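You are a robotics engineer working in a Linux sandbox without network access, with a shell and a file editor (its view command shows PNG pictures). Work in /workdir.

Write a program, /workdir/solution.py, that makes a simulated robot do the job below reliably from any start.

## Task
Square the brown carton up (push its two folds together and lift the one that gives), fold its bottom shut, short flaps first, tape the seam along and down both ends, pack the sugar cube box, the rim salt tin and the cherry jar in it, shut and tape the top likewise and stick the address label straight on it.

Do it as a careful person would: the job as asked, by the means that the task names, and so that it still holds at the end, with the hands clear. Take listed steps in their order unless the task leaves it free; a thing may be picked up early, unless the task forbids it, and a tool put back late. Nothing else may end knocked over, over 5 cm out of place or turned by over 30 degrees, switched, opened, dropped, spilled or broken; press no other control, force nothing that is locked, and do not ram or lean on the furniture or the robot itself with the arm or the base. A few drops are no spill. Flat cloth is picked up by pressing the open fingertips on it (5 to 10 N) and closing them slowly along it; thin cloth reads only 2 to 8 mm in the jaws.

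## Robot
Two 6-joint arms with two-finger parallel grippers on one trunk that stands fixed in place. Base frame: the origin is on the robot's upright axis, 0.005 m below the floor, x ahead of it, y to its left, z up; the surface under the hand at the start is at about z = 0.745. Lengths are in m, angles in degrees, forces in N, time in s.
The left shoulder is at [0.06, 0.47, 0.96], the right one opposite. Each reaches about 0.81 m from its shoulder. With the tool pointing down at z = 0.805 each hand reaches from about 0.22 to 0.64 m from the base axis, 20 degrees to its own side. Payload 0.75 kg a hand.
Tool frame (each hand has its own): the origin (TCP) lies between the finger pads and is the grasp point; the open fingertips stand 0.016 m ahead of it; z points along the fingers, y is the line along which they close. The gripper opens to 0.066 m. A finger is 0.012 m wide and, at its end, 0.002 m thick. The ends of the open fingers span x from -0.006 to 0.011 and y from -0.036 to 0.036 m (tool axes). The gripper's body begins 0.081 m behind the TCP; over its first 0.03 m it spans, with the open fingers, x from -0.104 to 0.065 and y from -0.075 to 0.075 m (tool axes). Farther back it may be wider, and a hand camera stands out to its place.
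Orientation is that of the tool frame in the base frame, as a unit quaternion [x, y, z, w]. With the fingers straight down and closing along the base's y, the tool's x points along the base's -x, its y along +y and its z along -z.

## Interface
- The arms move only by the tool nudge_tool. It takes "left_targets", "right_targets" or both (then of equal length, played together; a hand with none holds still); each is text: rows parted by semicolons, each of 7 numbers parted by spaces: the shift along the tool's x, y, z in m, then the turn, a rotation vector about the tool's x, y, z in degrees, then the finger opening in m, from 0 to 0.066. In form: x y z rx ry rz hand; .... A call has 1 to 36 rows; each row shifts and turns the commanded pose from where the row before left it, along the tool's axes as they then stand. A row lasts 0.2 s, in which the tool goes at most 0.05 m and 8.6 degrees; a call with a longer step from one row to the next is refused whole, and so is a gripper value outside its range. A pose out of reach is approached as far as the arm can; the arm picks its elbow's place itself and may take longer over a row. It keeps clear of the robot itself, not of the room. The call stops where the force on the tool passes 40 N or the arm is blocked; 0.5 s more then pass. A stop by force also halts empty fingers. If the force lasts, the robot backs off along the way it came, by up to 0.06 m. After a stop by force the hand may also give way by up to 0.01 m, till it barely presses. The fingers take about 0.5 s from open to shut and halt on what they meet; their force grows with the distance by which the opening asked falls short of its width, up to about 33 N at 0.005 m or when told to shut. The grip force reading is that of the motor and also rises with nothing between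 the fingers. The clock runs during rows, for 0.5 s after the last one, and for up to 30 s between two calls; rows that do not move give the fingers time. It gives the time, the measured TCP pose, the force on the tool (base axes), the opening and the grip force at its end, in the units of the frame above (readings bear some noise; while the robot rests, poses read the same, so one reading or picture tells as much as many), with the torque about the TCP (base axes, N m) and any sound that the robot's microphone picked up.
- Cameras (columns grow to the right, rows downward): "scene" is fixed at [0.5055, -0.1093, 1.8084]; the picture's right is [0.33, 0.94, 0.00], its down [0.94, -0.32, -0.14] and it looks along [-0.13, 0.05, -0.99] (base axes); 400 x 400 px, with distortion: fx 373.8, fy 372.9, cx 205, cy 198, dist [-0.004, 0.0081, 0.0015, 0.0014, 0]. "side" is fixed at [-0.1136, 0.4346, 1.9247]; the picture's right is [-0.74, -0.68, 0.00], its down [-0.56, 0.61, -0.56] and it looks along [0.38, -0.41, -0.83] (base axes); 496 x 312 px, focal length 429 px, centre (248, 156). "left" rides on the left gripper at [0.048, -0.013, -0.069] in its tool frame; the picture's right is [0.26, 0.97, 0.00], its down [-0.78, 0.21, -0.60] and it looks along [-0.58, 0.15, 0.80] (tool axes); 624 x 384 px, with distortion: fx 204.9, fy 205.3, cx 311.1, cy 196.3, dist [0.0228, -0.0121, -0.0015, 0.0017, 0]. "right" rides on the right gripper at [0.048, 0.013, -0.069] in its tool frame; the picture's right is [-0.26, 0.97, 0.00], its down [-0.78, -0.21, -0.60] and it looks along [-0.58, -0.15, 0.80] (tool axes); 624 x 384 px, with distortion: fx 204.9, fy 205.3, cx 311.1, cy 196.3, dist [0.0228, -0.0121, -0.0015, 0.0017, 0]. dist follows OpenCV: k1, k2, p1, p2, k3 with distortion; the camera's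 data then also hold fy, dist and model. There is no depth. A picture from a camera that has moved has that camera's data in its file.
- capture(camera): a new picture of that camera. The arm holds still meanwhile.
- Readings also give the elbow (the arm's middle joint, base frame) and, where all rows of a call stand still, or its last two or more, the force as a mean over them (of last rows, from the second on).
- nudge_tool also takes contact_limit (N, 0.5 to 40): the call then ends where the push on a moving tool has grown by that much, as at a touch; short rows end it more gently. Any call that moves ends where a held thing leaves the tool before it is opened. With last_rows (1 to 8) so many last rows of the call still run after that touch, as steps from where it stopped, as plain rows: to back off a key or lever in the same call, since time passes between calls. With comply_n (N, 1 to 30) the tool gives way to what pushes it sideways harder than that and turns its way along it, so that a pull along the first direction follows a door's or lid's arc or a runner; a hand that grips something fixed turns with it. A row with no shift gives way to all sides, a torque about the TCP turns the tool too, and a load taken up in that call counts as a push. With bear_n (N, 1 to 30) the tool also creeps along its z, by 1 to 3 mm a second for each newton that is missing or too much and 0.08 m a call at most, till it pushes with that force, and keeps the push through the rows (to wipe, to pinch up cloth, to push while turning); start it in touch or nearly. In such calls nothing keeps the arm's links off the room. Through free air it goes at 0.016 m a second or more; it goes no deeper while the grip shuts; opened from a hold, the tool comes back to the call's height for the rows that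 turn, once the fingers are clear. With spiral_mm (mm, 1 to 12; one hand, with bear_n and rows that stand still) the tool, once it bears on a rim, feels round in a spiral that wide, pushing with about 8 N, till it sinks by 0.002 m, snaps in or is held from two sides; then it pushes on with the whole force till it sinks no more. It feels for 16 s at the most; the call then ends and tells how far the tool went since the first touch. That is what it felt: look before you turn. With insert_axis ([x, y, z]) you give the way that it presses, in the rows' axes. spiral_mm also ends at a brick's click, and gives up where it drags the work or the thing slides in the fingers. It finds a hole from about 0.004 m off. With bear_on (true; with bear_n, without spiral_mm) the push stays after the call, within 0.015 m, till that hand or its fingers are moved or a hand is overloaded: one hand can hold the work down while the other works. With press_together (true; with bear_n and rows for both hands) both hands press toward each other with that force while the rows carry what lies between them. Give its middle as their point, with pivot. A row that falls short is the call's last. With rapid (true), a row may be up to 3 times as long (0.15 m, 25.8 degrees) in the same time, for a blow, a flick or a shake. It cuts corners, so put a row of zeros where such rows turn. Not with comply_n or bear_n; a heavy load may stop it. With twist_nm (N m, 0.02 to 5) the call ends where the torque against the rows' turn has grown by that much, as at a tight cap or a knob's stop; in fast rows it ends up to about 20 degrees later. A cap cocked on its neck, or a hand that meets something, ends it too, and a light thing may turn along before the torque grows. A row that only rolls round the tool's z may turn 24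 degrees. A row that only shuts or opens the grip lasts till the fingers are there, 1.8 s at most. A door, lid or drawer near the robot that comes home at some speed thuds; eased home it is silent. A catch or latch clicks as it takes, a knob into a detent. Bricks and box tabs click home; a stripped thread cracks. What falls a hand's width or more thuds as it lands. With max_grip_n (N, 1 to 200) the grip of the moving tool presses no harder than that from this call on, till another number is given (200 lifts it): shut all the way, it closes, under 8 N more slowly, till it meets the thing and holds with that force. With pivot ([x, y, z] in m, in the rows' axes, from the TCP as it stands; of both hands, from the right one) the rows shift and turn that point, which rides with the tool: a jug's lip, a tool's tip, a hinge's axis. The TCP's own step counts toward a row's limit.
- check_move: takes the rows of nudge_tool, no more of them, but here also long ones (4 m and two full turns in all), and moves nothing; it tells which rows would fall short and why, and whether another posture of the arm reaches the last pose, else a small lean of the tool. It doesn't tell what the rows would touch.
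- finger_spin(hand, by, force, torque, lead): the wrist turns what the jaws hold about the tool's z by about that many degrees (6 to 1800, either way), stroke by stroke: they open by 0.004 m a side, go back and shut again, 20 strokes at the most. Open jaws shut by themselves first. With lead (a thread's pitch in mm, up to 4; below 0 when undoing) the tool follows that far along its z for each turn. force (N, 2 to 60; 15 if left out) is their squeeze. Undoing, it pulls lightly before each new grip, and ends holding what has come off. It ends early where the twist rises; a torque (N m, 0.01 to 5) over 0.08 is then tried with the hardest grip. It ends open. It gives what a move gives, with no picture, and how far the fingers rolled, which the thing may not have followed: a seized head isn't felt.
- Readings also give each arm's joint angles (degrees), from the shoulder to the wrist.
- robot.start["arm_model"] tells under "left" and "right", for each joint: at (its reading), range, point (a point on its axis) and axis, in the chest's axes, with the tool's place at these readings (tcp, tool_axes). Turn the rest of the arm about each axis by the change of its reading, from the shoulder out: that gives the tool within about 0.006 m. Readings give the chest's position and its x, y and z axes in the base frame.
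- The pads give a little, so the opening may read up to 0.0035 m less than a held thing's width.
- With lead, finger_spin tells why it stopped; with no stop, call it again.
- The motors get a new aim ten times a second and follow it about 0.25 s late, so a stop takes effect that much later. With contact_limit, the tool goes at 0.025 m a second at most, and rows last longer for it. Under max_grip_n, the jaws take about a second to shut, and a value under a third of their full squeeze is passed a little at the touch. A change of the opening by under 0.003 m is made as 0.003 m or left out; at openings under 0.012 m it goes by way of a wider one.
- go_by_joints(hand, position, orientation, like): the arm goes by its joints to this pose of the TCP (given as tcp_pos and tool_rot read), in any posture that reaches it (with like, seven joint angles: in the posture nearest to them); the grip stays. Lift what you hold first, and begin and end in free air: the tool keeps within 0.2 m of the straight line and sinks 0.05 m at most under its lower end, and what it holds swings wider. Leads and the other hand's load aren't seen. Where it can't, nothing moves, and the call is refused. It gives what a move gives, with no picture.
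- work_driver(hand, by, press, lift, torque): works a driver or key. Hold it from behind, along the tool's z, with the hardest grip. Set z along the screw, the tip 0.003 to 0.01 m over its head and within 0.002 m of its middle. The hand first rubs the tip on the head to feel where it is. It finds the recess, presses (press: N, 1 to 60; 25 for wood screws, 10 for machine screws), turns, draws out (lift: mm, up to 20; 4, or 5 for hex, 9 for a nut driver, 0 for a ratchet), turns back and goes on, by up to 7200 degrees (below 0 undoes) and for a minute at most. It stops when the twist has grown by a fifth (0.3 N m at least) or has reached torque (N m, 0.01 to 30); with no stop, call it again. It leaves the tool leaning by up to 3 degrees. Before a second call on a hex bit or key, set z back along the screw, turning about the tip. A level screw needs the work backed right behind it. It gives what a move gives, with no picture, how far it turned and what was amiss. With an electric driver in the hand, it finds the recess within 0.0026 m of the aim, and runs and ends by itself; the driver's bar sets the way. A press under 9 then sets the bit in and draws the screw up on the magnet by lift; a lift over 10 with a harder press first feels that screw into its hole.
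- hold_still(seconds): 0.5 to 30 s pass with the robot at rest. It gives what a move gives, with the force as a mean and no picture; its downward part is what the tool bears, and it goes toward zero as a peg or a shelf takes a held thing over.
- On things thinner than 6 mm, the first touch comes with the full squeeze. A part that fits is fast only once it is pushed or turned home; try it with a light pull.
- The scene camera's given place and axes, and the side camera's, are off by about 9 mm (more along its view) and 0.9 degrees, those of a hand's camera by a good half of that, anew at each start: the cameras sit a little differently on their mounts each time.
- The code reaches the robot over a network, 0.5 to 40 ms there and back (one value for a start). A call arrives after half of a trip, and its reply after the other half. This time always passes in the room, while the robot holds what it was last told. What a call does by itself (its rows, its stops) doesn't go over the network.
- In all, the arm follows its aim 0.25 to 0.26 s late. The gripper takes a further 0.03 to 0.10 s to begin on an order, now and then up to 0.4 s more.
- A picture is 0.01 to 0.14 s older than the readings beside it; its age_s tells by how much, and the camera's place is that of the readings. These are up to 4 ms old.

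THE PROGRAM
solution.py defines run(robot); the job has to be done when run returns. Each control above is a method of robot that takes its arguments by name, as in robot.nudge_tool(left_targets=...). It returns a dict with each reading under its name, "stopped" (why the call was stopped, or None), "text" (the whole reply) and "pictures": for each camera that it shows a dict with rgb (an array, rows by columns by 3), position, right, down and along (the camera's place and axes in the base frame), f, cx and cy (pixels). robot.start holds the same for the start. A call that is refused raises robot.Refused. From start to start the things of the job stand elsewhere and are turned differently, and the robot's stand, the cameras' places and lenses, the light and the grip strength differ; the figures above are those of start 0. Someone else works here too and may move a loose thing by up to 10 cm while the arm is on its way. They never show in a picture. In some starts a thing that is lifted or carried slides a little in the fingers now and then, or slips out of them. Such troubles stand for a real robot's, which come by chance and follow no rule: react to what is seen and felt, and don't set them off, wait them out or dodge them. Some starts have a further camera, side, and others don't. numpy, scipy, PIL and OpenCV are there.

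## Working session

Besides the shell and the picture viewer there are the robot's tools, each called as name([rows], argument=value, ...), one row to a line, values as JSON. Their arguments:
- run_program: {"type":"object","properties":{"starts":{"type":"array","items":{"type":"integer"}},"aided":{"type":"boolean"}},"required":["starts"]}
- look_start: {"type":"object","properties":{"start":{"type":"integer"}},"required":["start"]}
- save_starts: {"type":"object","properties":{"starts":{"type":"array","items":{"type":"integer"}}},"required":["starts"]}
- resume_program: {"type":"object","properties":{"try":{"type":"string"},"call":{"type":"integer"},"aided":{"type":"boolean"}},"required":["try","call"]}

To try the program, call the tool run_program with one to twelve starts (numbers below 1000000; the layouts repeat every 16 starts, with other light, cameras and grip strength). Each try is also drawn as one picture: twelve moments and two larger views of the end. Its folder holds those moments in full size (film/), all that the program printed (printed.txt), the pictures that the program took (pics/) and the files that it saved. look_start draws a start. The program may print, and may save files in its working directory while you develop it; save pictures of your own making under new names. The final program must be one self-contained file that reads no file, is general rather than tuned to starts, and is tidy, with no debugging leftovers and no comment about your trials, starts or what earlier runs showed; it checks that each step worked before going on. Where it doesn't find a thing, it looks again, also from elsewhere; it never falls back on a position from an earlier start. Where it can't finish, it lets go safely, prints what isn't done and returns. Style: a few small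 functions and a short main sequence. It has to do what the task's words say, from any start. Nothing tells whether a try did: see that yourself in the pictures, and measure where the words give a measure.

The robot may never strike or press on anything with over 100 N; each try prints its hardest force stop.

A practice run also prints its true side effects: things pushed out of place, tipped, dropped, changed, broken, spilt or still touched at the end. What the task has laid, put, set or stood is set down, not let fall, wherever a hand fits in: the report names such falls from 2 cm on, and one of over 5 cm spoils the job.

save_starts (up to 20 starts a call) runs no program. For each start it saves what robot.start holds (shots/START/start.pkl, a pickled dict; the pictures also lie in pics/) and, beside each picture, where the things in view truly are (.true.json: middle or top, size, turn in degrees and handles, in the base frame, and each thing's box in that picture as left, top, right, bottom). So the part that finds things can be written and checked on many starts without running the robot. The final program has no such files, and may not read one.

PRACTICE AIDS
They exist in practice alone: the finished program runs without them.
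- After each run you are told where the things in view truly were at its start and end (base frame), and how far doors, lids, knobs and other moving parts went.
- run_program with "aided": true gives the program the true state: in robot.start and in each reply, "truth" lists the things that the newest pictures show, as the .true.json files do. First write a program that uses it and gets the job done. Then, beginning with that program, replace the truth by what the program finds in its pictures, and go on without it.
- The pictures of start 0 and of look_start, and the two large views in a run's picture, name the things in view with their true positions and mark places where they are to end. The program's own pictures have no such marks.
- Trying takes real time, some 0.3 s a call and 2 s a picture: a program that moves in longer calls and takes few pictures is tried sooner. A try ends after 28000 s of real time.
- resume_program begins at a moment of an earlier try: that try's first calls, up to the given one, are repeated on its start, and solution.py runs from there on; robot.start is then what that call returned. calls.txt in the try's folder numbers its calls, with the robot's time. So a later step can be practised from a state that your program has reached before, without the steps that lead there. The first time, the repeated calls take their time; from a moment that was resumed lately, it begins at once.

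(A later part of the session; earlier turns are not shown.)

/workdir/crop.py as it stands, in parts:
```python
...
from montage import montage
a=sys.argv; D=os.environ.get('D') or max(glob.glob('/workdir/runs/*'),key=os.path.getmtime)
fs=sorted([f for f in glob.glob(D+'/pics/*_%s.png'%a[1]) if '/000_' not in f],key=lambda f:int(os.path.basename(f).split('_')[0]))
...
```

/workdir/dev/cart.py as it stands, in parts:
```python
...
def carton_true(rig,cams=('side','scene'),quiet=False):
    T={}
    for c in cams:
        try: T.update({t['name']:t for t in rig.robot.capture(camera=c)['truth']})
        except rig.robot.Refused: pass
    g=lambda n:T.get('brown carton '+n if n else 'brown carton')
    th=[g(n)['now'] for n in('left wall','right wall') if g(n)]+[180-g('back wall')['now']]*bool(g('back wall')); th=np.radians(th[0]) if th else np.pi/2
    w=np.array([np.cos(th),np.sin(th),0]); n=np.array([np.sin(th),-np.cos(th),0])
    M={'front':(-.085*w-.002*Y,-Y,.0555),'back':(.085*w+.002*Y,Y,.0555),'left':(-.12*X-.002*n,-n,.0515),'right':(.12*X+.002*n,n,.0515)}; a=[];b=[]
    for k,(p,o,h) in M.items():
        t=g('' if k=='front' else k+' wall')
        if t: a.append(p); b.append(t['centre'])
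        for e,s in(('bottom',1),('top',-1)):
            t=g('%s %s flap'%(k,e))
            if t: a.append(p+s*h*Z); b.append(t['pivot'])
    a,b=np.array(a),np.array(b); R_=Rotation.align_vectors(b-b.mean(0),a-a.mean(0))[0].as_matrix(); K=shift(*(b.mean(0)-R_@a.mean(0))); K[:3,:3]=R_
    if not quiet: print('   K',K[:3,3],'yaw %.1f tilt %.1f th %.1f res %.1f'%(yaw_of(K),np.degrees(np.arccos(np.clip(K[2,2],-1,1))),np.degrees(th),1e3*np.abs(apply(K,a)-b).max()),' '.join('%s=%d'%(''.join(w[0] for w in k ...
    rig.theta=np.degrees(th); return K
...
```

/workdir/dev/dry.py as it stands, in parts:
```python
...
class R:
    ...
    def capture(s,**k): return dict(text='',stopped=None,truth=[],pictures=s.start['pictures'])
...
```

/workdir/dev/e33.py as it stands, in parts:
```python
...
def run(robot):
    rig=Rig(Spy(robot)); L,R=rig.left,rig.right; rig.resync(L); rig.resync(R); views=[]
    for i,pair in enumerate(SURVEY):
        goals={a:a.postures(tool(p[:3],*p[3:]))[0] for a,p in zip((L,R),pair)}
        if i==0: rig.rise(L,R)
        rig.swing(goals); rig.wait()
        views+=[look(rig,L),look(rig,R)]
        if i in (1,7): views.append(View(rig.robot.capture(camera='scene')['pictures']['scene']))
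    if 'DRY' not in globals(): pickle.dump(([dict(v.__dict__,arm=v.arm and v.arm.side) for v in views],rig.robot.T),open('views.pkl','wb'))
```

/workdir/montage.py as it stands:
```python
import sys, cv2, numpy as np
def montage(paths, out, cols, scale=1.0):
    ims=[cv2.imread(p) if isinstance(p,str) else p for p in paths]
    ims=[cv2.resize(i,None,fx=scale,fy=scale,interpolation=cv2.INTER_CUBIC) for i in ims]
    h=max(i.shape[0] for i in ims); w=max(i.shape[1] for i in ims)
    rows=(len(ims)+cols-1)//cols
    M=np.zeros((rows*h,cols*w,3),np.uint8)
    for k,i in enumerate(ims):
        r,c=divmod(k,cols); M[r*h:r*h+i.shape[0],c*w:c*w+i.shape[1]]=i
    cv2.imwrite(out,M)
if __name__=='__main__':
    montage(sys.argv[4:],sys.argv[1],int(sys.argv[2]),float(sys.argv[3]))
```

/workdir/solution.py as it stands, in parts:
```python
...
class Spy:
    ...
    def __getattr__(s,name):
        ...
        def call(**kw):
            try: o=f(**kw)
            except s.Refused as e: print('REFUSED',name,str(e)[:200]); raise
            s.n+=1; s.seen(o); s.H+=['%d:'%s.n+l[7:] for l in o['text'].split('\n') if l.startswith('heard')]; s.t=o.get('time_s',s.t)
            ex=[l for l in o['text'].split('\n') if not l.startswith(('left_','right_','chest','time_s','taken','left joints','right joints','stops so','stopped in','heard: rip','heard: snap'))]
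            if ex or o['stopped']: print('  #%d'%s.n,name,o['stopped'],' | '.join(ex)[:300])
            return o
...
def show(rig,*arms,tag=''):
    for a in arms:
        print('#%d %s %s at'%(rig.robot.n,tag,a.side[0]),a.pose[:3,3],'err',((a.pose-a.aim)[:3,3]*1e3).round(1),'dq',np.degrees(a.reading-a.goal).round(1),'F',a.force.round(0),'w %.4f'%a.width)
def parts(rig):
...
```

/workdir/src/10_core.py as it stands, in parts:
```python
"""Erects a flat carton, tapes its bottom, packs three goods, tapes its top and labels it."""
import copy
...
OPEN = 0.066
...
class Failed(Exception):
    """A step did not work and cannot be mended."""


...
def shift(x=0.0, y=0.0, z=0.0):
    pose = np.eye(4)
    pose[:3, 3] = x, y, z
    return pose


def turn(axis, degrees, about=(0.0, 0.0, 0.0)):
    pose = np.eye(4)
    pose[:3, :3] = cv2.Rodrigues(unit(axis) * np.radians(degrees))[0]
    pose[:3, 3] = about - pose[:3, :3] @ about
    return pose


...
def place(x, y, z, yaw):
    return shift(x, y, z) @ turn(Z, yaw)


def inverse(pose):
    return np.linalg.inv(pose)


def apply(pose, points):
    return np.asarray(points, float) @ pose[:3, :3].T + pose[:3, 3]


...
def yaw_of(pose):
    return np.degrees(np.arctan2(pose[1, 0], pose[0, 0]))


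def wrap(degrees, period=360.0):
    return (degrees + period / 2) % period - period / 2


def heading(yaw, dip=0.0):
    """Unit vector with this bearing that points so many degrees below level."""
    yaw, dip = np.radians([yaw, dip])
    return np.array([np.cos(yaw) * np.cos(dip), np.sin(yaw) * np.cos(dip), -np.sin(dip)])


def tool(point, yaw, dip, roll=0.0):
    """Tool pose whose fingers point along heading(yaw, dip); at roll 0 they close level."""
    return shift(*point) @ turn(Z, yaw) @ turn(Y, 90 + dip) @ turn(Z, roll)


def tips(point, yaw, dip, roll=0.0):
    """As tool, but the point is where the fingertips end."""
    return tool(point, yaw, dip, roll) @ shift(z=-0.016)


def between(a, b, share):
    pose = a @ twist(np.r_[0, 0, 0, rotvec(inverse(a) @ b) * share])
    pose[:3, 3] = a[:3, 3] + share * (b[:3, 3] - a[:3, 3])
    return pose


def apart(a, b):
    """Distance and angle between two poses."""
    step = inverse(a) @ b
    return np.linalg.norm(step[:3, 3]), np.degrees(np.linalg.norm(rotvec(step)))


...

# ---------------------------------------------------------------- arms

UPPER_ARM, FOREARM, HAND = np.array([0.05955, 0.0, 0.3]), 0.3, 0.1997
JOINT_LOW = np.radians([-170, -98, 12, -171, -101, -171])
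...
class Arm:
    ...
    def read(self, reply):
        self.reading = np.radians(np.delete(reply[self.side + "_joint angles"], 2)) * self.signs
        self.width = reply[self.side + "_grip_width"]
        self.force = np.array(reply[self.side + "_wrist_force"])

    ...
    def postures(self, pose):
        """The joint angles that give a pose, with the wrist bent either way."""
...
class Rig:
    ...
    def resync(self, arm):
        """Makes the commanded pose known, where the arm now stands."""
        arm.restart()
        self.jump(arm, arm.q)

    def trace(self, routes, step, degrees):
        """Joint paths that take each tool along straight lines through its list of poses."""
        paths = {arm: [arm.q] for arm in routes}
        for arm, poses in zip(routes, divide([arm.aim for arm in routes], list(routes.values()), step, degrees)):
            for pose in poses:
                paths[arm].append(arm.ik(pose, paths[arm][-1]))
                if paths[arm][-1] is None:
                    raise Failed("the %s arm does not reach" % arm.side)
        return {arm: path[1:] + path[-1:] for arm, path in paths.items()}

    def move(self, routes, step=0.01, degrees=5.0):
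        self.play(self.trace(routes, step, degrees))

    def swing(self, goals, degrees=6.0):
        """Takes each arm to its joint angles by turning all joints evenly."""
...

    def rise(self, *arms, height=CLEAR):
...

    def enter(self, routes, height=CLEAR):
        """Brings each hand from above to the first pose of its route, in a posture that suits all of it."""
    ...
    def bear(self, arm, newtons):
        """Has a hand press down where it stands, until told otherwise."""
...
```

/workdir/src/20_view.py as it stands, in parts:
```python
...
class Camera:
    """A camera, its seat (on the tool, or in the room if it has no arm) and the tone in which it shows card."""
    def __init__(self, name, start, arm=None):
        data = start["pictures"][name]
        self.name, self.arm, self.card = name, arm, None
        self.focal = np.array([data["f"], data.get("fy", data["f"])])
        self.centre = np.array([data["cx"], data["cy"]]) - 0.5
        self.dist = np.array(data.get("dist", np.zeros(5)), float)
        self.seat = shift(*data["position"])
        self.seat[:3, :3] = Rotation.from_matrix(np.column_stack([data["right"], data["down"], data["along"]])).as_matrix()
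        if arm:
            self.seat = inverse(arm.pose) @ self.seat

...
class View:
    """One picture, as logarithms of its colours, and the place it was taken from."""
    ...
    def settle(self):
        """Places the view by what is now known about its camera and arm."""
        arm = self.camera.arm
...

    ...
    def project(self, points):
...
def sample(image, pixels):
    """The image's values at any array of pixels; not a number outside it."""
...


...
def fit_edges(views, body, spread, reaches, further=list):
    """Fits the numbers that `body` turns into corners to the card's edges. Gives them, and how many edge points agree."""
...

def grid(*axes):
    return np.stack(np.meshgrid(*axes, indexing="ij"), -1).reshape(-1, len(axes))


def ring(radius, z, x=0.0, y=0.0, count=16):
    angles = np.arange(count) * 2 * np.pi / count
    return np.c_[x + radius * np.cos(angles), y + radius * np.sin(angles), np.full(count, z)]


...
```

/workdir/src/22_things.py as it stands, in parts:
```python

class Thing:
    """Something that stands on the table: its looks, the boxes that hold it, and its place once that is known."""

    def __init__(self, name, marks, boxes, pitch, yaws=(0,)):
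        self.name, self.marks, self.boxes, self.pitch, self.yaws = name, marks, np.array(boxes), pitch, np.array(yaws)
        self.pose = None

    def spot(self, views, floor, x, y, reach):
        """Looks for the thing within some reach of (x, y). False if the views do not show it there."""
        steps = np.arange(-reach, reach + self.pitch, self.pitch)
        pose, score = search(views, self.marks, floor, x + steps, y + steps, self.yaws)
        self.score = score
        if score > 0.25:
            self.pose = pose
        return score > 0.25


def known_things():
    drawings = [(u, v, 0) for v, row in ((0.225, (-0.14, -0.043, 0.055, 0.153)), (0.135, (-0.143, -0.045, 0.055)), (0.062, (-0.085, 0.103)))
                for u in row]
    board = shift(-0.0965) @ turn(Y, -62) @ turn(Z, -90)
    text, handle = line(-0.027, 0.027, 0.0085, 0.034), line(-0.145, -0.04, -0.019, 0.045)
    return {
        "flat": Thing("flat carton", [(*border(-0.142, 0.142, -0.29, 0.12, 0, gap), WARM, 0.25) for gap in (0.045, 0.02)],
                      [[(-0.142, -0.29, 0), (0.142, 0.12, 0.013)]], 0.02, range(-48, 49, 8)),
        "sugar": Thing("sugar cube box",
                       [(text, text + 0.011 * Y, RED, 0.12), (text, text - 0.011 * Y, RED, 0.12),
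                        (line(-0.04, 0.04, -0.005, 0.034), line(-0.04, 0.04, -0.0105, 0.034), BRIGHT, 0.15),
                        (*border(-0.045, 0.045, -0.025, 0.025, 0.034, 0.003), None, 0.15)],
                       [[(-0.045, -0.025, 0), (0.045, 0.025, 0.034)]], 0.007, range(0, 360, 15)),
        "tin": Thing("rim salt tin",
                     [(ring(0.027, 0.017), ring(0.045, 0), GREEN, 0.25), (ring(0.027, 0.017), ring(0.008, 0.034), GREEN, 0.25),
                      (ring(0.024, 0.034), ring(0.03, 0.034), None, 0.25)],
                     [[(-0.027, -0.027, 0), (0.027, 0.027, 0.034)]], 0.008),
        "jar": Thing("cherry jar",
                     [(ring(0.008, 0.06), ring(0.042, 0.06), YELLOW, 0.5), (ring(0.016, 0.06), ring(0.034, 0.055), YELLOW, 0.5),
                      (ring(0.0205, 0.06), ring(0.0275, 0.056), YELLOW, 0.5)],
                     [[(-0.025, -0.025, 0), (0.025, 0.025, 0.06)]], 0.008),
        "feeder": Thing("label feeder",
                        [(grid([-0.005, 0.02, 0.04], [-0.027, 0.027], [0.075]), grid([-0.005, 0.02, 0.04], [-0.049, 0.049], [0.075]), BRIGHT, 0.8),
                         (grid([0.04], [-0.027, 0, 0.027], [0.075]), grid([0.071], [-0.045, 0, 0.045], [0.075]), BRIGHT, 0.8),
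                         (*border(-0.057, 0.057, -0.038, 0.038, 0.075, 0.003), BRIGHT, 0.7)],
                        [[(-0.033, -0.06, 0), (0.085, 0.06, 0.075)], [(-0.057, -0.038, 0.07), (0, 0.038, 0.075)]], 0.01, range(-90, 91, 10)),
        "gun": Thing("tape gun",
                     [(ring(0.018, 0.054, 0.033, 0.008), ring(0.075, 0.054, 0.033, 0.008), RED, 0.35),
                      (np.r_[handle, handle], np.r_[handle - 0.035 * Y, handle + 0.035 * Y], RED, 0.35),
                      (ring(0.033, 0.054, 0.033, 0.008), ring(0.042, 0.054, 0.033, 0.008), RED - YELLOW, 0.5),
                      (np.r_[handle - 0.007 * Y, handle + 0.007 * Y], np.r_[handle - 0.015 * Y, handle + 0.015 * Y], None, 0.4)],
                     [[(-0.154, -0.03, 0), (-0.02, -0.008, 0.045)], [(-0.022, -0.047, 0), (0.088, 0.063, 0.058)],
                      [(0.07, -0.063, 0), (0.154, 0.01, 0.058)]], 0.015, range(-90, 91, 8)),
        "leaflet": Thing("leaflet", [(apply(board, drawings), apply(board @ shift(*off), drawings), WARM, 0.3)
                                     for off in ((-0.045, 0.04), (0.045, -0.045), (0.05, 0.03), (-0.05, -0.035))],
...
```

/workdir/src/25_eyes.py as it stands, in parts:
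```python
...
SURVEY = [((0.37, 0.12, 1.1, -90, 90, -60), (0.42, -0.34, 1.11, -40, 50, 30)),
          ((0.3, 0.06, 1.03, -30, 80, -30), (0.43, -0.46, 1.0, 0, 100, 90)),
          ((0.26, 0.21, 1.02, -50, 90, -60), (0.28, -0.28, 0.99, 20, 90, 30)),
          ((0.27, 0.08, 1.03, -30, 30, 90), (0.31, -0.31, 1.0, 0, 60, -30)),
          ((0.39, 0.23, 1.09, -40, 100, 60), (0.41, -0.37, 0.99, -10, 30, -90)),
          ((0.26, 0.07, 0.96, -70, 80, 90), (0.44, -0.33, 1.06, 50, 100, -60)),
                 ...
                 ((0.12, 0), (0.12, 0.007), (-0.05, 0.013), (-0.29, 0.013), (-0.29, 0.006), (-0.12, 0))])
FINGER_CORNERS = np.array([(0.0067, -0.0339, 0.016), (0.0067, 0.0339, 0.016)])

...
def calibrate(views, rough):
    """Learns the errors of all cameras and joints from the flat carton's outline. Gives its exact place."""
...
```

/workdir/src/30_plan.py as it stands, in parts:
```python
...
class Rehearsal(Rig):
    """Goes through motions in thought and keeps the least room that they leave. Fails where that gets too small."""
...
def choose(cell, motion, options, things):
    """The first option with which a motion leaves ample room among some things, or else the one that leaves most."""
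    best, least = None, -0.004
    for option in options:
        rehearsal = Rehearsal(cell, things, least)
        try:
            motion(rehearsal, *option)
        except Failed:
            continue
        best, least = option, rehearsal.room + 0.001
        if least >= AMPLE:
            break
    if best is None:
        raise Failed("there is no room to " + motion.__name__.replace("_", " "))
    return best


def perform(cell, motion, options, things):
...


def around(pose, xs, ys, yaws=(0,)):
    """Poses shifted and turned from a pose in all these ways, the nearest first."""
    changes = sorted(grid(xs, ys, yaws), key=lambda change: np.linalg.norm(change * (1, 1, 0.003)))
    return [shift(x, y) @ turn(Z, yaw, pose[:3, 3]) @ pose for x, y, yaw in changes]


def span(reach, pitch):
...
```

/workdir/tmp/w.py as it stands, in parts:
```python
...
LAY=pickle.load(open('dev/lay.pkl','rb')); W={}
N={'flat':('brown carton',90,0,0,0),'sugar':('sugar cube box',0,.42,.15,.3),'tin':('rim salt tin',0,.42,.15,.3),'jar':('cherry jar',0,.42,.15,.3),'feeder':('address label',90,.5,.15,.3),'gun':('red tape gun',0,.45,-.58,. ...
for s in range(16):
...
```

```bash
cd /workdir && python3 - <<'E'
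s=open('src/22_things.py').read()
a=s.index('def known_things')
s='''

class Thing:
    """Something on the table: its looks, the boxes that hold it, and its level pose once that is known."""

    def __init__(self, name, marks, boxes, pitch, yaws=(0,)):
        self.name, self.marks, self.boxes, self.pitch, self.yaws = name, marks, np.array(boxes), pitch, np.array(yaws)
        self.pose = None

    @property
    def points(self):
        return np.vstack([grid(*np.linspace(*box, 4).T) for box in self.boxes])

    def spot(self, views, near, reach):
        """Looks for the thing within some reach of a point of the table. False if the views do not show it there."""
        steps = span(reach, self.pitch)
        pose, score = search(views, self.marks, near[2], near[0] + steps, near[1] + steps, self.yaws)
        if score > 0.3:
            self.pose = pose
        return score > 0.3


class Carton(Thing):
    """The squared carton. In its own frame x runs along the seams and z toward the flaps that are next to shut;
    its ends lie `below` and `above` its middle, and it is rolled about x."""

    def __init__(self, pose, roll, below, above):
        self.roll, self.ends, self.skew = roll, (below, above), 0.0
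        own = grid((-LONG, LONG), (-WIDE, WIDE), (-below, above))
        self.stance = shift(z=-apply(turn(X, roll), own)[:, 2].min()) @ turn(X, roll)
        self.corners, self.shear = apply(self.stance, own), np.outer(own[:, 1], X)
        super().__init__("carton", None, [[self.corners.min(0), self.corners.max(0)]], None)
        self.pose = pose

    @property
    def frame(self):
        return self.pose @ self.stance


'''+s[a:]
s=s.replace('''    return {
        "flat"''','''    things = {
        "flat"''').rstrip()+'''
    things["flat"].corners, things["flat"].shear = FLAT, 0 * FLAT
    return things
'''
s='''

# ---------------------------------------------------------------- the things of the job

LONG, WIDE, SHUT, UNFOLDED = 0.124, 0.089, 0.0585, 0.142
FLAT = np.array([(x, y, z) for x in (-UNFOLDED, UNFOLDED) for y, z in
                 ((0.12, 0), (0.12, 0.007), (-0.05, 0.013), (-0.29, 0.013), (-0.29, 0.006), (-0.12, 0))])
'''+s
open('src/22_things.py','w').write(s)
s=open('src/25_eyes.py').read()
a=s.index('FLAT = '); b=s.index('FINGER_CORNERS =')
s=s[:a]+s[b:]
open('src/25_eyes.py','w').write(s)
s=open('src/30_plan.py').read()
a=s.index('def around(')
tail=s[a:]; s=s[:a].rstrip()+'\n'
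s=s.replace('''    def trace(self''','''    def confirm(self, arm, thing):
        pass

    def trace(self''')
open('src/30_plan.py','w').write(s)
s=open('src/20_view.py').read()
g=s[s.index('def grid('):s.index('def ring(')]; s=s.replace(g,''); open('src/20_view.py','w').write(s)
s=open('src/10_core.py').read()
s=s.replace('# ---------------------------------------------------------------- arms',g+tail+'\n\n# ---------------------------------------------------------------- arms')
s=s.replace('''    """A step did not work and cannot be mended."""
''','''    """A step did not work."""


def require(condition, complaint):
    if not condition:
        raise Failed(complaint)
''')
open('src/10_core.py','w').write(s)
E
cat > src/28_cell.py <<'E'


class Cell(Rig):
    """The robot with its cameras and what it knows of its table."""

    def __init__(self, robot):
        super().__init__(robot)
        self.cameras = {arm: Camera(arm.side if arm else "scene", robot.start, arm) for arm in (*self.arms, None)}
        self.things = known_things()
        self.carton = self.things.pop("flat")
        self.table = self.gun_home = None

    def besides(self, *things):
        return [thing for thing in (self.carton, *self.things.values()) if thing not in things]

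    def fill(self, points):
        """Tells a rehearsal that something will pass through these points."""

    def stand(self, points):
        """Tells a rehearsal that these points need the table under them."""

    def look(self, *arms):
        self.wait()
        return [self.cameras[arm].look(self.robot) for arm in arms]

    def watch(self, arms, point, distance, swerve=0):
        """Turns hands toward a point from some distance."""
        bearings = {arm: np.degrees(np.arctan2(*(point - arm.shoulder)[1::-1])) + swerve for arm in arms}
        self.enter({arm: [tool(point, bearing, 52) @ shift(z=-distance)] for arm, bearing in bearings.items()})

    def confirm(self, arm, thing):
        """Takes a last look at a thing under the hand. Fails, after finding it anew, if it has been moved."""
        before = thing.pose
        views = self.look(arm)
        if thing.spot(views, before[:3, 3], 0.03) and apart(before, thing.pose)[0] < 0.018:
            return
        for swerve in (-25, 0, 25):
            self.watch([arm], before[:3, 3], 0.36, swerve)
            views += self.look(arm)
        require(thing.spot(views + self.look(None), before[:3, 3], 0.2), "the %s is not to be seen" % thing.name)
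        raise Failed("the %s has been moved" % thing.name)

    def locate(self, *shapes):
        """Finds the carton near where it should be, in the one of these shapes that fits best."""
        for swerve in (0, 25, -25):
            self.watch(self.arms, apply(shapes[0].pose, shapes[0].corners.mean(0)), 0.32, swerve)
            views = self.look(*self.arms, None)
            fits = [fit_carton(views, shape) for shape in shapes]
            best = np.argmax([hits for *_, hits in fits])
            if fits[best][2] > 50:
                self.carton = shapes[best]
                self.carton.pose, self.carton.skew, _ = fits[best]
                return self.carton
        raise Failed("the carton is not to be seen")


def fit_carton(views, carton):
    """The carton's pose and skew in degrees as the views show it, and how many points of its outline agree."""
    inner = carton.points - 0.005 * np.sign(carton.points - carton.points.mean(0))
    poses = around(carton.pose, span(0.12, 0.015), span(0.12, 0.015), span(28, 7))
    points = np.array([apply(pose, inner) for pose in poses])
    misses = np.mean([sample(view.card, view.project(points)) < 0.4 for view in views], (0, 2))
    rough = poses[np.argmin(misses + np.linspace(0, 0.0001, len(poses)) ** 0.5)]

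    def body(numbers):
        x, y, yaw, skew = numbers
        return apply(rough @ place(x, y, 0, yaw), carton.corners + np.radians(skew) * carton.shear)

    (x, y, yaw, skew), hits = fit_edges(views, body, np.array([0.02, 0.02, 8, 5]), (14, 8, 5, 4))
    return rough @ place(x, y, 0, yaw), skew, hits


def survey(cell):
    """Looks over the whole table, calibrates the robot and finds everything."""
    for arm in cell.arms:
        cell.resync(arm)
    cell.rise(*cell.arms)
    views = []
    for i, pair in enumerate(SURVEY):
        cell.swing({arm: arm.postures(tool(view[:3], *view[3:]))[0] for arm, view in zip(cell.arms, pair)})
        views += cell.look(*cell.arms, *[None] * (i % 6 == 1))
    flat = cell.carton
    require(flat.spot(views, (0.38, -0.16, 0.74), 0.24), "the carton is not to be seen")
    flat.pose = calibrate(views, flat.pose)
    for name, thing in cell.things.items():
        x, y = {"gun": (0.45, -0.58), "leaflet": (0.7, -0.25)}.get(name, (0.45, 0.18))
        require(thing.spot(views, (x, y, flat.pose[2, 3]), 0.32), "the %s is not to be seen" % thing.name)
    feet = [apply(thing.pose, thing.points * (0.8 if thing is flat else 1)) for thing in cell.besides()]
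    cell.table = cv2.convexHull(np.vstack(feet)[:, :2].astype(np.float32))
    cell.gun_home = cell.things["gun"].pose
E
cat > src/40_carton.py <<'E'


# ---------------------------------------------------------------- squaring and turning the carton

def drag_flat(rig, flat, end, y, dip):
    """Slides the flat carton over the table under the right fingertips."""
    right = rig.right
    rig.fill(apply(end, flat.points))
    first, last = (pose @ tips([0, y, 0.008], 90, dip) for pose in (flat.pose, end))
    right.grip = OPEN
    rig.enter({right: [shift(z=0.03) @ first, first, last]})
    rig.move({right: [first]})
    rig.bear(right, 5)
    rig.move({right: [last]}, step=0.006, degrees=2)
    rig.bear(right, 0)
    rig.move({right: [shift(z=0.03) @ last]})


def at_left_fold(flat, x, angle, dip, z=0.0075):
    return flat @ tips((x, -0.109, z) + 0.239 * heading(90, -angle), -90, dip)


def at_right_fold(flat, x, angle, dip, reach=0.167):
    return flat @ tips((x, -0.109, 0.002) + reach * heading(-90, -angle), 90, dip)


def lift_fold(rig, flat, x, dip, squeeze):
    """Pushes the flat carton's folds together and lifts the right one."""
    left, right = rig.arms
    left.grip, right.grip = 0.03, 0.05
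    stop = at_left_fold(flat, x, 0, dip, 0)
    reach = [at_right_fold(flat, x, 0, 72, 0.198), at_right_fold(flat, x, 0, 55, 0.178)]
    lift = [at_right_fold(flat, x, angle, 55, np.interp(angle, (20, 50), (0.164 - squeeze, 0.167))) for angle in range(0, 51, 5)]
    rig.enter({left: [flat @ shift(0, 0.005, 0.02) @ inverse(flat) @ stop, stop], right: [shift(z=0.02) @ reach[0], *reach, *lift]})
    rig.move({left: [shift(z=-0.02) @ left.aim, stop], right: reach})
    rig.move({right: lift}, step=0.006)


def bend_square(rig, flat, x):
    """Takes the half open carton to a place and bends it past square there, so that it springs back square."""
    left, right = rig.arms
    rig.fill(apply(flat, Carton(flat, 90, UNFOLDED, UNFOLDED).points[:, [1, 0, 2]]))
    rig.stand(apply(flat, ring(0.07, 0, count=4)))
    rig.move({left: [at_left_fold(flat, x, 0, dip, z) for dip, z in ((65, 0.003), (60, 0.007), (54, 0.007))],
              right: [at_right_fold(flat, x, angle, dip) for angle, dip in ((50, 55), (65, 45), (80, 45))]}, step=0.008)
    angles = (5, 12, 24, 36, 48, 60, 70, 70, 70, 55, 40, 25, 10, 0)
    rig.move({left: [at_left_fold(flat, x, angle, np.interp(angle, (0, 20, 50), (54, 35, 15))) for angle in angles],
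              right: [at_right_fold(flat, x, 80, np.interp(angle, (0, 40), (45, 15))) for angle in np.maximum.accumulate(angles)]})
    rig.move({right: [at_right_fold(flat, x, angle, 15, 0.17) for angle in (70, 60, 50)]})
    rig.move({left: [left.aim @ shift(z=-0.04)]})


def square_up(cell):
    """Makes room, then opens the flat carton into a tube that lies on its side."""
    flat, gun = cell.carton, cell.things["gun"]

    def opening(rig, start, x, dip):
        if apart(start, flat.pose)[0] > 0.001:
            drag_flat(rig, flat, start, -0.07, 80)
        lift_fold(rig, start, x, dip, 0)

    def bending(rig, end, x):
        rig.enter({rig.left: [at_left_fold(end, x, 0, 65)], rig.right: [at_right_fold(end, x, 50, 55)]})
        bend_square(rig, end, x)

    holds = list(itertools.product((0, -0.025, 0.025), (80, 68)))
    starts = around(flat.pose, span(0.12, 0.03), span(0.09, 0.03))
    start, *_ = choose(cell, opening, [(start, *hold) for start in starts for hold in holds], cell.besides(flat))
    if apart(start, flat.pose)[0] > 0.001:
        drag_flat(cell, flat, start, -0.07, 80)
        flat.pose = start
    cell.locate(flat)
    _, x, dip = choose(cell, opening, [(flat.pose, *hold) for hold in holds], cell.besides(flat))
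    ends = around(flat.pose, span(0.15, 0.03), span(0.15, 0.03), (0, -10, 10))
    end, _ = choose(cell, bending, [(end, x) for end in ends], cell.besides(flat))
    lift_fold(cell, flat.pose, x, dip, 0)
    bend_square(cell, end, x)
    tube = cell.locate(Carton(end @ turn(Z, -90), 90, UNFOLDED, UNFOLDED), flat)
    require(tube is not flat and abs(tube.skew) < 15, "the carton did not open")


def on_end_wall(frame, side, y, z, roll, lean, depth):
    """A hand with both fingertips on the near (side -1) or far end wall, leaning as far as its roll lets it."""
    pose = frame @ tips([side * (LONG - depth), y, z], 90 + 90 * side, 0, roll)
    return pose @ turn(Y, -lean * pose[2, 0], (0, 0, 0.016))


def carry(rig, carton, frames, y, z, rolls, leans, depth):
    """Squeezes the carton between both hands and takes its middle, at first level, through these frames."""
    for frame in frames[1:]:
        rig.fill(apply(frame @ inverse(frames[0]) @ carton.pose, carton.points))
    frames = [(frames[0], -0.022), *((frame, depth) for frame in frames), (frames[-1], -0.025)]
    routes = {}
    for arm, side, roll, lean in zip(rig.arms, (-1, 1), rolls, leans):
        arm.grip = 0.06
        routes[arm] = [on_end_wall(frame, side, y, z, roll, lean, deep) for frame, deep in frames]
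    rig.enter(routes)
    for part in (slice(1, 2), slice(2, -1), slice(-1, None)):
        rig.move({arm: route[part] for arm, route in routes.items()}, step=0.007, degrees=3.5)


def roll_over(rig, carton, goal, y, z, rolls):
    """Lifts the carton, rolls it a quarter turn and sets it down as `goal`."""
    rig.stand(apply(goal.pose, goal.corners * 0.6))
    frames = []
    for share, lift in zip((0, *np.linspace(0, 1, 10), 1), (0, *[0.025] * 10, -0.001)):
        roll = share * (goal.roll - carton.roll)
        height = Carton(None, carton.roll + roll, *carton.ends).stance[2, 3]
        frames.append(between(carton.pose, goal.pose, share) @ shift(z=height + lift) @ turn(X, roll))
    carry(rig, carton, frames, y, z, rolls, (10, 10), 0.005)


def slide(rig, carton, end, leans):
    """Slides the standing carton over the table between both hands."""
    frames = [between(carton.pose, end, share) @ carton.stance for share in np.linspace(0, 1, 5)]
    carry(rig, carton, frames, 0, np.clip(0.11 - carton.stance[2, 3], -0.03, 0.035), (0, 0), leans, 0.001)


def work_places(carton, yaws):
    """Places for the carton between the two arms, the handiest first."""
    return around(place(0.38, -0.18, carton.pose[2, 3], yaws[0]), np.arange(-0.06, 0.13, 0.02), span(0.1, 0.025), np.subtract(yaws, yaws[0]))


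def tumble(cell, way, y, z, rolls):
    """Rolls the carton a quarter turn one way or the other, holding it at (y, z) from its middle."""
    carton = cell.carton
    options = ((carton, Carton(pose, carton.roll + 90 * way, *carton.ends), way * y, z, pair)
               for pose in work_places(carton, (-70, -80, -62)) for pair in itertools.product(rolls, rolls))
    _, goal, *_ = perform(cell, roll_over, options, cell.besides(carton))
    require(cell.locate(goal, carton) is goal, "the carton did not roll over")
E
cat > dev/hooks.py <<'E'

# ================= DEV HOOKS
import pickle, os, sys, traceback, time, builtins
np.set_printoptions(precision=3, suppress=True, linewidth=220)
REAL='/runs/' in os.getcwd()
def print(*a,**k):
    if REAL:
        with open('log.txt','a') as f: builtins.print(*a,**k,file=f)
    else: builtins.print(*a,**k)
class Spy:
    def __init__(s, robot): s.r=robot; s.start=robot.start; s.Refused=robot.Refused; s.n=0; s.H=[]; s.T={}; s.seen(robot.start); s.t=0
    def seen(s,o):
        for t in o.get('truth') or []: s.T[t['name']]=dict(t,n=s.n)
    def __getattr__(s,name):
        f=getattr(s.r,name)
        def call(**kw):
            try: o=f(**kw)
            except s.Refused as e: s.refused=getattr(s.__dict__,'refused',0)+1; raise
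            s.n+=1; s.seen(o); s.H+=['%d:'%s.n+l[7:11] for l in o['text'].split('\n') if l.startswith('heard')]; s.t=o.get('time_s',s.t)
            ex=[l for l in o['text'].split('\n') if not l.startswith(('left_','right_','chest','time_s','taken','left joints','right joints','stops so','stopped in','heard: rip','heard: snap'))]
            if ex or o['stopped']: print('  #%d'%s.n,name,o['stopped'],' | '.join(ex)[:260])
            return o
        return call
def fmt(o):
    if isinstance(o,Thing): return o.name.split()[-1]+fmt(o.pose)
    if isinstance(o,np.ndarray) and o.shape==(4,4): return '(%.3f %.3f %.0f)'%(o[0,3],o[1,3],yaw_of(o))
    if isinstance(o,(tuple,list)): return '['+' '.join(map(fmt,o))+']'
    return '%.3g'%o if isinstance(o,(float,np.floating)) else getattr(o,'__name__',str(o))
def show(rig,*arms,tag=''):
    for a in arms: print('#%d %s %s at'%(rig.robot.n,tag,a.side[0]),a.pose[:3,3],'err',((a.pose-a.aim)[:3,3]*1e3).round(1),'w %.4f'%a.width)
_choose=choose
def choose(cell,motion,options,things):
    t=time.time(); o=_choose(cell,motion,options,things); r=Rehearsal(cell,things,-1); motion(r,*o)
    print(' plan %s %.0fs room %.0f'%(motion.__name__,time.time()-t,r.room*1e3),fmt(o)); return o
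def true_frame(T,age=99999,now=0):
    g=lambda n:(lambda t:t if t and now-t['n']<age else None)(T.get('brown carton '+n if n else 'brown carton'))
    th=[g(n)['now'] for n in('left wall','right wall') if g(n)]+[180-g(n)['now'] for n in ['back wall'] if g(n)]; th=np.radians(th[0]) if th else np.pi/2
    w=np.array([np.cos(th),np.sin(th),0]); n=np.array([np.sin(th),-np.cos(th),0])
    M={'front':(-.085*w-.002*Y,-Y,.0555),'back':(.085*w+.002*Y,Y,.0555),'left':(-.12*X-.002*n,-n,.0515),'right':(.12*X+.002*n,n,.0515)}; a=[];b=[]
    for k,(p,o,h) in M.items():
        t=g('' if k=='front' else k+' wall')
        if t: a.append(p); b.append(t['centre'])
        for e,s in(('bottom',1),('top',-1)):
            t=g('%s %s flap'%(k,e))
            if t: a.append(p+s*h*Z); b.append(t['pivot'])
    if len(a)<3: return None,0,''
    a,b=np.array(a),np.array(b); R_=Rotation.align_vectors(b-b.mean(0),a-a.mean(0))[0].as_matrix(); K=shift(*(b.mean(0)-R_@a.mean(0))); K[:3,:3]=R_
    fl=' | '.join(' '.join('%d'%g('%s %s flap'%(k,e))['now'] if g('%s %s flap'%(k,e)) else '?' for k in('left','right','front','back')) for e in('bottom','top'))
    return K,np.degrees(th),fl
def report(cell,tag,age=4):
    r=cell.robot; K,th,fl=true_frame(r.T,age,r.n); c=cell.carton; txt=''
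    if K is not None:
        if isinstance(c,Carton):
            E=inverse(c.pose)@K; d=E[:3,3]-c.stance[:3,3]; txt='err %s yaw %.1f roll %.0f tilt %.1f'%((d*1e3).round(),yaw_of(E),np.degrees(np.arctan2(E[2,1],E[2,2])),np.degrees(E[2,0]))
        else:
            t=r.T['brown carton']; txt='err %s yaw %.1f'%(((apply(inverse(c.pose),t['centre'])-[0,0,.002])*1e3).round(),t['yaw']+90-yaw_of(c.pose))
        txt+=' th %.0f fl %s'%(th,fl)
    print('#%d'%r.n,tag,txt,*r.H); r.H=[]
def peek(cell,tag='',*arms):
    if REAL and isinstance(cell,Cell):
        cell.robot.capture(camera='side' if 'side' in CAMS else 'scene'); report(cell,'  '+tag+' '+' '.join(a.side[0]+str((((inverse(cell.carton.pose)@a.pose)-(inverse(cell.carton.pose)@a.aim))[:3,3]*1e3).round()) for a in arms),1)
CAMS=[]; HITS=[]
_fit=fit_carton
def fit_carton(v,c): o=_fit(v,c); HITS.append(int(o[2])); return o
_locate=Cell.locate
def locate(cell,*shapes):
    HITS.clear(); was=shapes[0].pose
    try: return _locate(cell,*shapes)
    finally: report(cell,'LOC %s moved %s skew %.0f hits %s'%(fmt(cell.carton.pose),fmt(inverse(was)@cell.carton.pose),getattr(cell.carton,'skew',0),HITS))
Cell.locate=locate
_search=search
def search(*a): o=_search(*a); search.score=o[1]; return o
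_spot=Thing.spot
TRUE={'flat carton':('brown carton',90),'label feeder':('address label',90),'tape gun':('red tape gun',0),'leaflet':('leaflet',90)}
def spot(s,views,near,reach):
    ok=_spot(s,views,near,reach); n,dy=TRUE.get(s.name,(s.name,0)); t=SPY[0].T.get(n) if SPY else None
    print('  spot',s.name.split()[-1],'%.2f'%search.score,fmt(s.pose) if ok else 'NO',*([((s.pose[:2,3]-t['centre'][:2])*1e3).round(),'%.0f'%wrap(yaw_of(s.pose)-t['yaw']-dy) if len(s.yaws)>1 else ''] if t and ok else []),end=';' if reach>.21 else '\n'); return ok
Thing.spot=spot; SPY=[]
_look=Camera.look
def look(s,robot):
    v=_look(s,robot)
    if REAL:
        with open('views.pkl','ab') as f: pickle.dump((robot.n,s.name,v.reading,v.pose),f)
    return v
Camera.look=look
class _P(pickle.Pickler):
    def persistent_id(s,o): return o.__name__ if isinstance(o,type) and o in (Cell,Arm,Camera,Thing,Carton) else 'robot' if isinstance(o,Spy) else None
class _U(pickle.Unpickler):
    def persistent_load(s,n): return globals().get(n)
def save(cell,name):
    if REAL: _P(open(name+'.pkl','wb')).dump((cell.robot.n,list(CAMS),cell)); print('SAVED',name,'@',cell.robot.n,'t %.0f real %.0f'%(cell.robot.t,time.time()-T0))
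def load(path,robot=None):
    n,cams,cell=_U(open('/workdir/runs/'+path+'.pkl','rb')).load(); CAMS[:]=cams; cell.robot=robot
    if robot: robot.n=n
    fresh={t.name:t for t in known_things().values()}
    for t in cell.besides():
        if t.name in fresh: t.marks,t.boxes=fresh[t.name].marks,fresh[t.name].boxes
    return cell
T0=time.time()
def begin(robot,path=None):
    spy=Spy(robot); SPY[:]=[spy]
    if path: return load(path,spy)
    CAMS[:]=list(robot.start['pictures']); return Cell(spy)
E
cat > dev/off.py <<'E'
import os; os.environ["OMP_NUM_THREADS"]="1"; os.environ["OPENBLAS_NUM_THREADS"]="1"
import sys,pickle,glob
for f in sorted(glob.glob('/workdir/src/*.py'))+['/workdir/dev/hooks.py']: exec(compile(open(f).read(),f,'exec'))
sys.path.insert(0,'/workdir')
from montage import montage
class _R:
    Refused=KeyError; n=0; T={}; H=[]
    def __init__(s,k=4): s.start=pickle.load(open('/workdir/shots/%d/start.pkl'%k,'rb'))
WORLD=pickle.load(open('/workdir/dev/world.pkl','rb'))
class Dry(Cell):
    def play(s,paths,**o):
        for a,p in paths.items(): s.jump(a,p[-1])
    def jump(s,a,q): a.goal=a.reading=q-a.offset; return True
    def wait(s): pass
    def confirm(s,*a): pass
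    def locate(s,*shapes):
        s.watch(s.arms,apply(shapes[0].pose,shapes[0].corners.mean(0)),0.32); s.carton=shapes[0]; return s.carton
def dry(k):
    c=Dry(_R(k%16)); flat=c.carton; flat.pose=WORLD[k]['flat'].copy()
    for n,t in c.things.items(): t.pose=WORLD[k][n].copy()
    c.table=cv2.convexHull(np.vstack([apply(t.pose,t.points*(.8 if t is flat else 1)) for t in c.besides()])[:,:2].astype(np.float32)); c.gun_home=c.things['gun'].pose
    return c
def views_of(run,cell,ns=None):
    f=open('/workdir/runs/%s/views.pkl'%run,'rb'); out=[]; cams={c.name:c for c in cell.cameras.values()}
    while True:
        try: n,name,reading,pose=pickle.load(f)
        except EOFError: return out
        if ns is None or n in ns:
            rgb=cv2.imread(picfile(run,n))[...,::-1]; v=View(cams[name],rgb); v.rgb,v.reading,v.n=rgb,reading,n; v.settle(); out.append(v)
def rectify(v,T,xr,yr,res=.001):
    xs=np.arange(*xr,res); ys=np.arange(*yr,res)[::-1]; G=np.stack(np.meshgrid(xs,ys),-1); uv=v.project(apply(T,np.dstack([G,0*G[...,0]]))).astype(np.float32)
    im=cv2.remap(v.rgb[...,::-1].copy(),uv[...,0],uv[...,1],cv2.INTER_CUBIC)
    for x in np.arange(np.ceil(xr[0]/.02),xr[1]/.02):
        for y in np.arange(np.ceil(yr[0]/.02),yr[1]/.02): cv2.drawMarker(im,(int(round((x*.02-xr[0])/res)),int(round((ys[0]-y*.02)/res))),(255,0,0),cv2.MARKER_CROSS,11 if x==y==0 else 3)
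    return im
E
sed -n '/^def cropat/,/^WORLD/p' old/dev/off.py | head -n -1 >> dev/off.py; sed -n '/^class Top/,$p' old/dev/off.py >> dev/off.py
cat > tmp/p.py <<'E'
exec(open('dev/off.py').read())
for k in map(int,sys.argv[1:]):
    print('==',k); c=dry(k)
    try: square_up(c); tumble(c,-1,.012,.05,(0,180))
    except Failed as e: print('FAILED',e)
E
cat > par.sh <<'E'
cd /workdir; python3 $1 0 1 2 3 4 5 6 7 > tmp/o1.txt 2>&1 & python3 $1 8 9 10 11 12 13 14 15 > tmp/o2.txt 2>&1; wait; cat tmp/o1.txt tmp/o2.txt
E
time python3 tmp/p.py 4 1 2>&1 | tail -20
```

```text
== 4
 plan opening 1s room 17 [(0.371 -0.167 2) -0.025 80]
 plan opening 0s room 17 [(0.371 -0.167 2) -0.025 80]
 plan bending 0s room 20 [(0.371 -0.227 2) -0.025]
 plan roll_over 0s room 20 [carton(0.371 -0.227 -88) carton(0.380 -0.180 -70) -0.012 0.05 [0 0]]
== 1
 plan opening 3s room 18 [(0.369 -0.151 3) -0.025 80]
 plan opening 0s room 18 [(0.369 -0.151 3) -0.025 80]
 plan bending 0s room 20 [(0.369 -0.181 13) -0.025]
 plan roll_over 8s room 20 [carton(0.369 -0.181 -77) carton(0.460 -0.255 -80) -0.012 0.05 [0 0]]
real	0m14.207s
user	0m13.105s
sys	0m0.177s
```

```bash
cd /workdir && time sh par.sh tmp/p.py | sed 's/ plan //; s/carton//g; s/room //' | awk '/^==/{printf "\n%s ",$2; n=0; next} {n++; if(n!=2) printf "%s; ",$0}' | sed 's/opening //; s/bending //; s/roll_over //; s/-0.012 0.05//'
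```

```text
0 2s 9 [(0.377 -0.104 -2) -0.025 68]; 3s 8 [(0.347 -0.224 8) -0.025]; 4s 8 [(0.347 -0.224 -82) (0.460 -0.230 -80)  [0 0]]; 
1 3s 18 [(0.369 -0.151 3) -0.025 80]; 0s 20 [(0.369 -0.181 13) -0.025]; 7s 20 [(0.369 -0.181 -77) (0.460 -0.255 -80)  [0 0]]; 
2 0s 20 [(0.353 -0.160 1) -0.025 80]; 0s 20 [(0.353 -0.160 1) -0.025]; 1s 20 [(0.353 -0.160 -89) (0.420 -0.180 -80)  [0 0]]; 
3 FAILED there is no to opening; 
4 1s 17 [(0.371 -0.167 2) -0.025 80]; 0s 20 [(0.371 -0.227 2) -0.025]; 0s 20 [(0.371 -0.227 -88) (0.380 -0.180 -70)  [0 0]]; 
5 1s 20 [(0.395 -0.192 1) 0 68]; 0s 20 [(0.425 -0.162 11) 0]; 0s 20 [(0.425 -0.162 -79) (0.400 -0.180 -70)  [0 0]]; 
6 1s -4 [(0.362 -0.119 -9) -0.025 80]; 3s 8 [(0.332 -0.179 1) -0.025]; 4s 0 [(0.332 -0.179 -89) (0.400 -0.230 -80)  [0 0]]; 
7 0s 20 [(0.382 -0.138 -5) 0.025 80]; 0s 19 [(0.352 -0.138 5) 0.025]; 2s 20 [(0.352 -0.138 -85) (0.480 -0.180 -80)  [0 180]]; 
8 1s 20 [(0.414 -0.188 14) -0.025 80]; 2s 10 [(0.384 -0.218 24) -0.025]; FAILED the left arm does not reach; 
9 1s 8 [(0.250 -0.170 -2) 0.025 80]; 
10 FAILED there is no to opening; 
11 FAILED there is no to opening; 
12 2s 3 [(0.382 -0.174 -12) -0.025 80]; 2s 18 [(0.352 -0.234 -2) -0.025]; 1s 20 [(0.352 -0.234 -92) (0.400 -0.255 -70)  [0 0]]; 
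13 2s 5 [(0.393 -0.065 -4) 0 80]; 3s 11 [(0.363 -0.215 6) 0]; 1s 20 [(0.363 -0.215 -84) (0.420 -0.205 -80)  [0 0]]; 
14 2s 4 [(0.339 -0.003 -1) 0 80]; 3s 14 [(0.339 -0.153 -1) -0.025]; 4s 14 [(0.339 -0.153 -91) (0.440 -0.180 -80)  [0 0]]; 
15 2s 9 [(0.390 -0.019 -7) 0 80]; 2s 20 [(0.360 -0.169 3) 0]; 3s 20 [(0.360 -0.169 -87) (0.400 -0.255 -80)  [0 0]]; 
real	0m35.603s
user	1m5.937s
sys	0m0.177s
```

```bash
cd /workdir && cat >> dev/off.py <<'E'
def why(cell,motion,option,things):
    names=['base']+[t.name.split()[-1] for t in things for b in t.boxes]; worst={}
    class W(Rehearsal):
        def leave(s,room): s.k=getattr(s,'k','joint'); worst[s.k]=min(worst.get(s.k,1),room); s.k='joint'
        def stand(s,p): s.k='table'; super().stand(p)
        def fill(s,points,radii=0.):
            out=np.abs(points@s.frames[:,:3,:3].transpose(0,2,1)+s.frames[:,None,:3,3])-s.halves; d=np.linalg.norm(np.maximum(out,0),axis=2)+np.minimum(out.max(2),0)-radii
            for n,row in zip(names,d): j=row.argmin(); s.k=n+('/r%d'%(radii[j]*1e3) if np.ndim(radii) else '/box'); s.leave(row[j])
    try: motion(W(cell,things,-1),*option)
    except Failed as e: worst[str(e)]=-1
    return ' '.join('%s=%d'%(k,v*1e3) for k,v in sorted(worst.items(),key=lambda kv:kv[1]) if v<AMPLE-.001)
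def choose(cell,motion,options,things):
    t=time.time(); options,o2=itertools.tee(options)
    try: o=_choose(cell,motion,options,things)
    except Failed: o=next(o2); print('NO',motion.__name__,fmt(o),why(cell,motion,o,things)); raise
    print('%s %.0fs'%(motion.__name__,time.time()-t),fmt(o).replace('carton',''),why(cell,motion,o,things),end='; '); return o
E
cat > tmp/d.py <<'E'
exec(open('dev/off.py').read())
ims=[]
for s in (9,5):
    ds,T=pickle.load(open('runs/056_start%d/views.pkl'%s,'rb')); C,P=pickle.load(open('tmp/cal%d.pkl'%s,'rb')); c=dry(s); cams={a and a.side:k for a,k in c.cameras.items()}
    for i in (14,11):
        v=View(cams[ds[i]['arm']],ds[i]['rgb']); v.pose=P[i]; im=ds[i]['rgb'][...,::-1].copy()
        for x,z,col in ((.18,.84,(0,0,255)),(.15,.81,(0,255,0)),(.15,.76,(255,0,0))):
            for q in v.project(np.linspace((x,-.6,z),(x,.6,z),61)): cv2.circle(im,tuple(q.clip(-999,999).astype(int)),1,col,-1)
        ims.append(im[:260])
montage(ims,'tmp/m.png',2)
E
python3 tmp/d.py; ls runs/056_start4/pics | head -3; head -5 runs/056_start4/calls.txt | cut -c1-100
```

```text
000_left.json
000_left.png
000_right.json
1 0.8 s go_by_joints
2 1.5 s go_by_joints
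3 3.0 s nudge_tool
4 5.9 s nudge_tool
5 7.0 s hold_still
```

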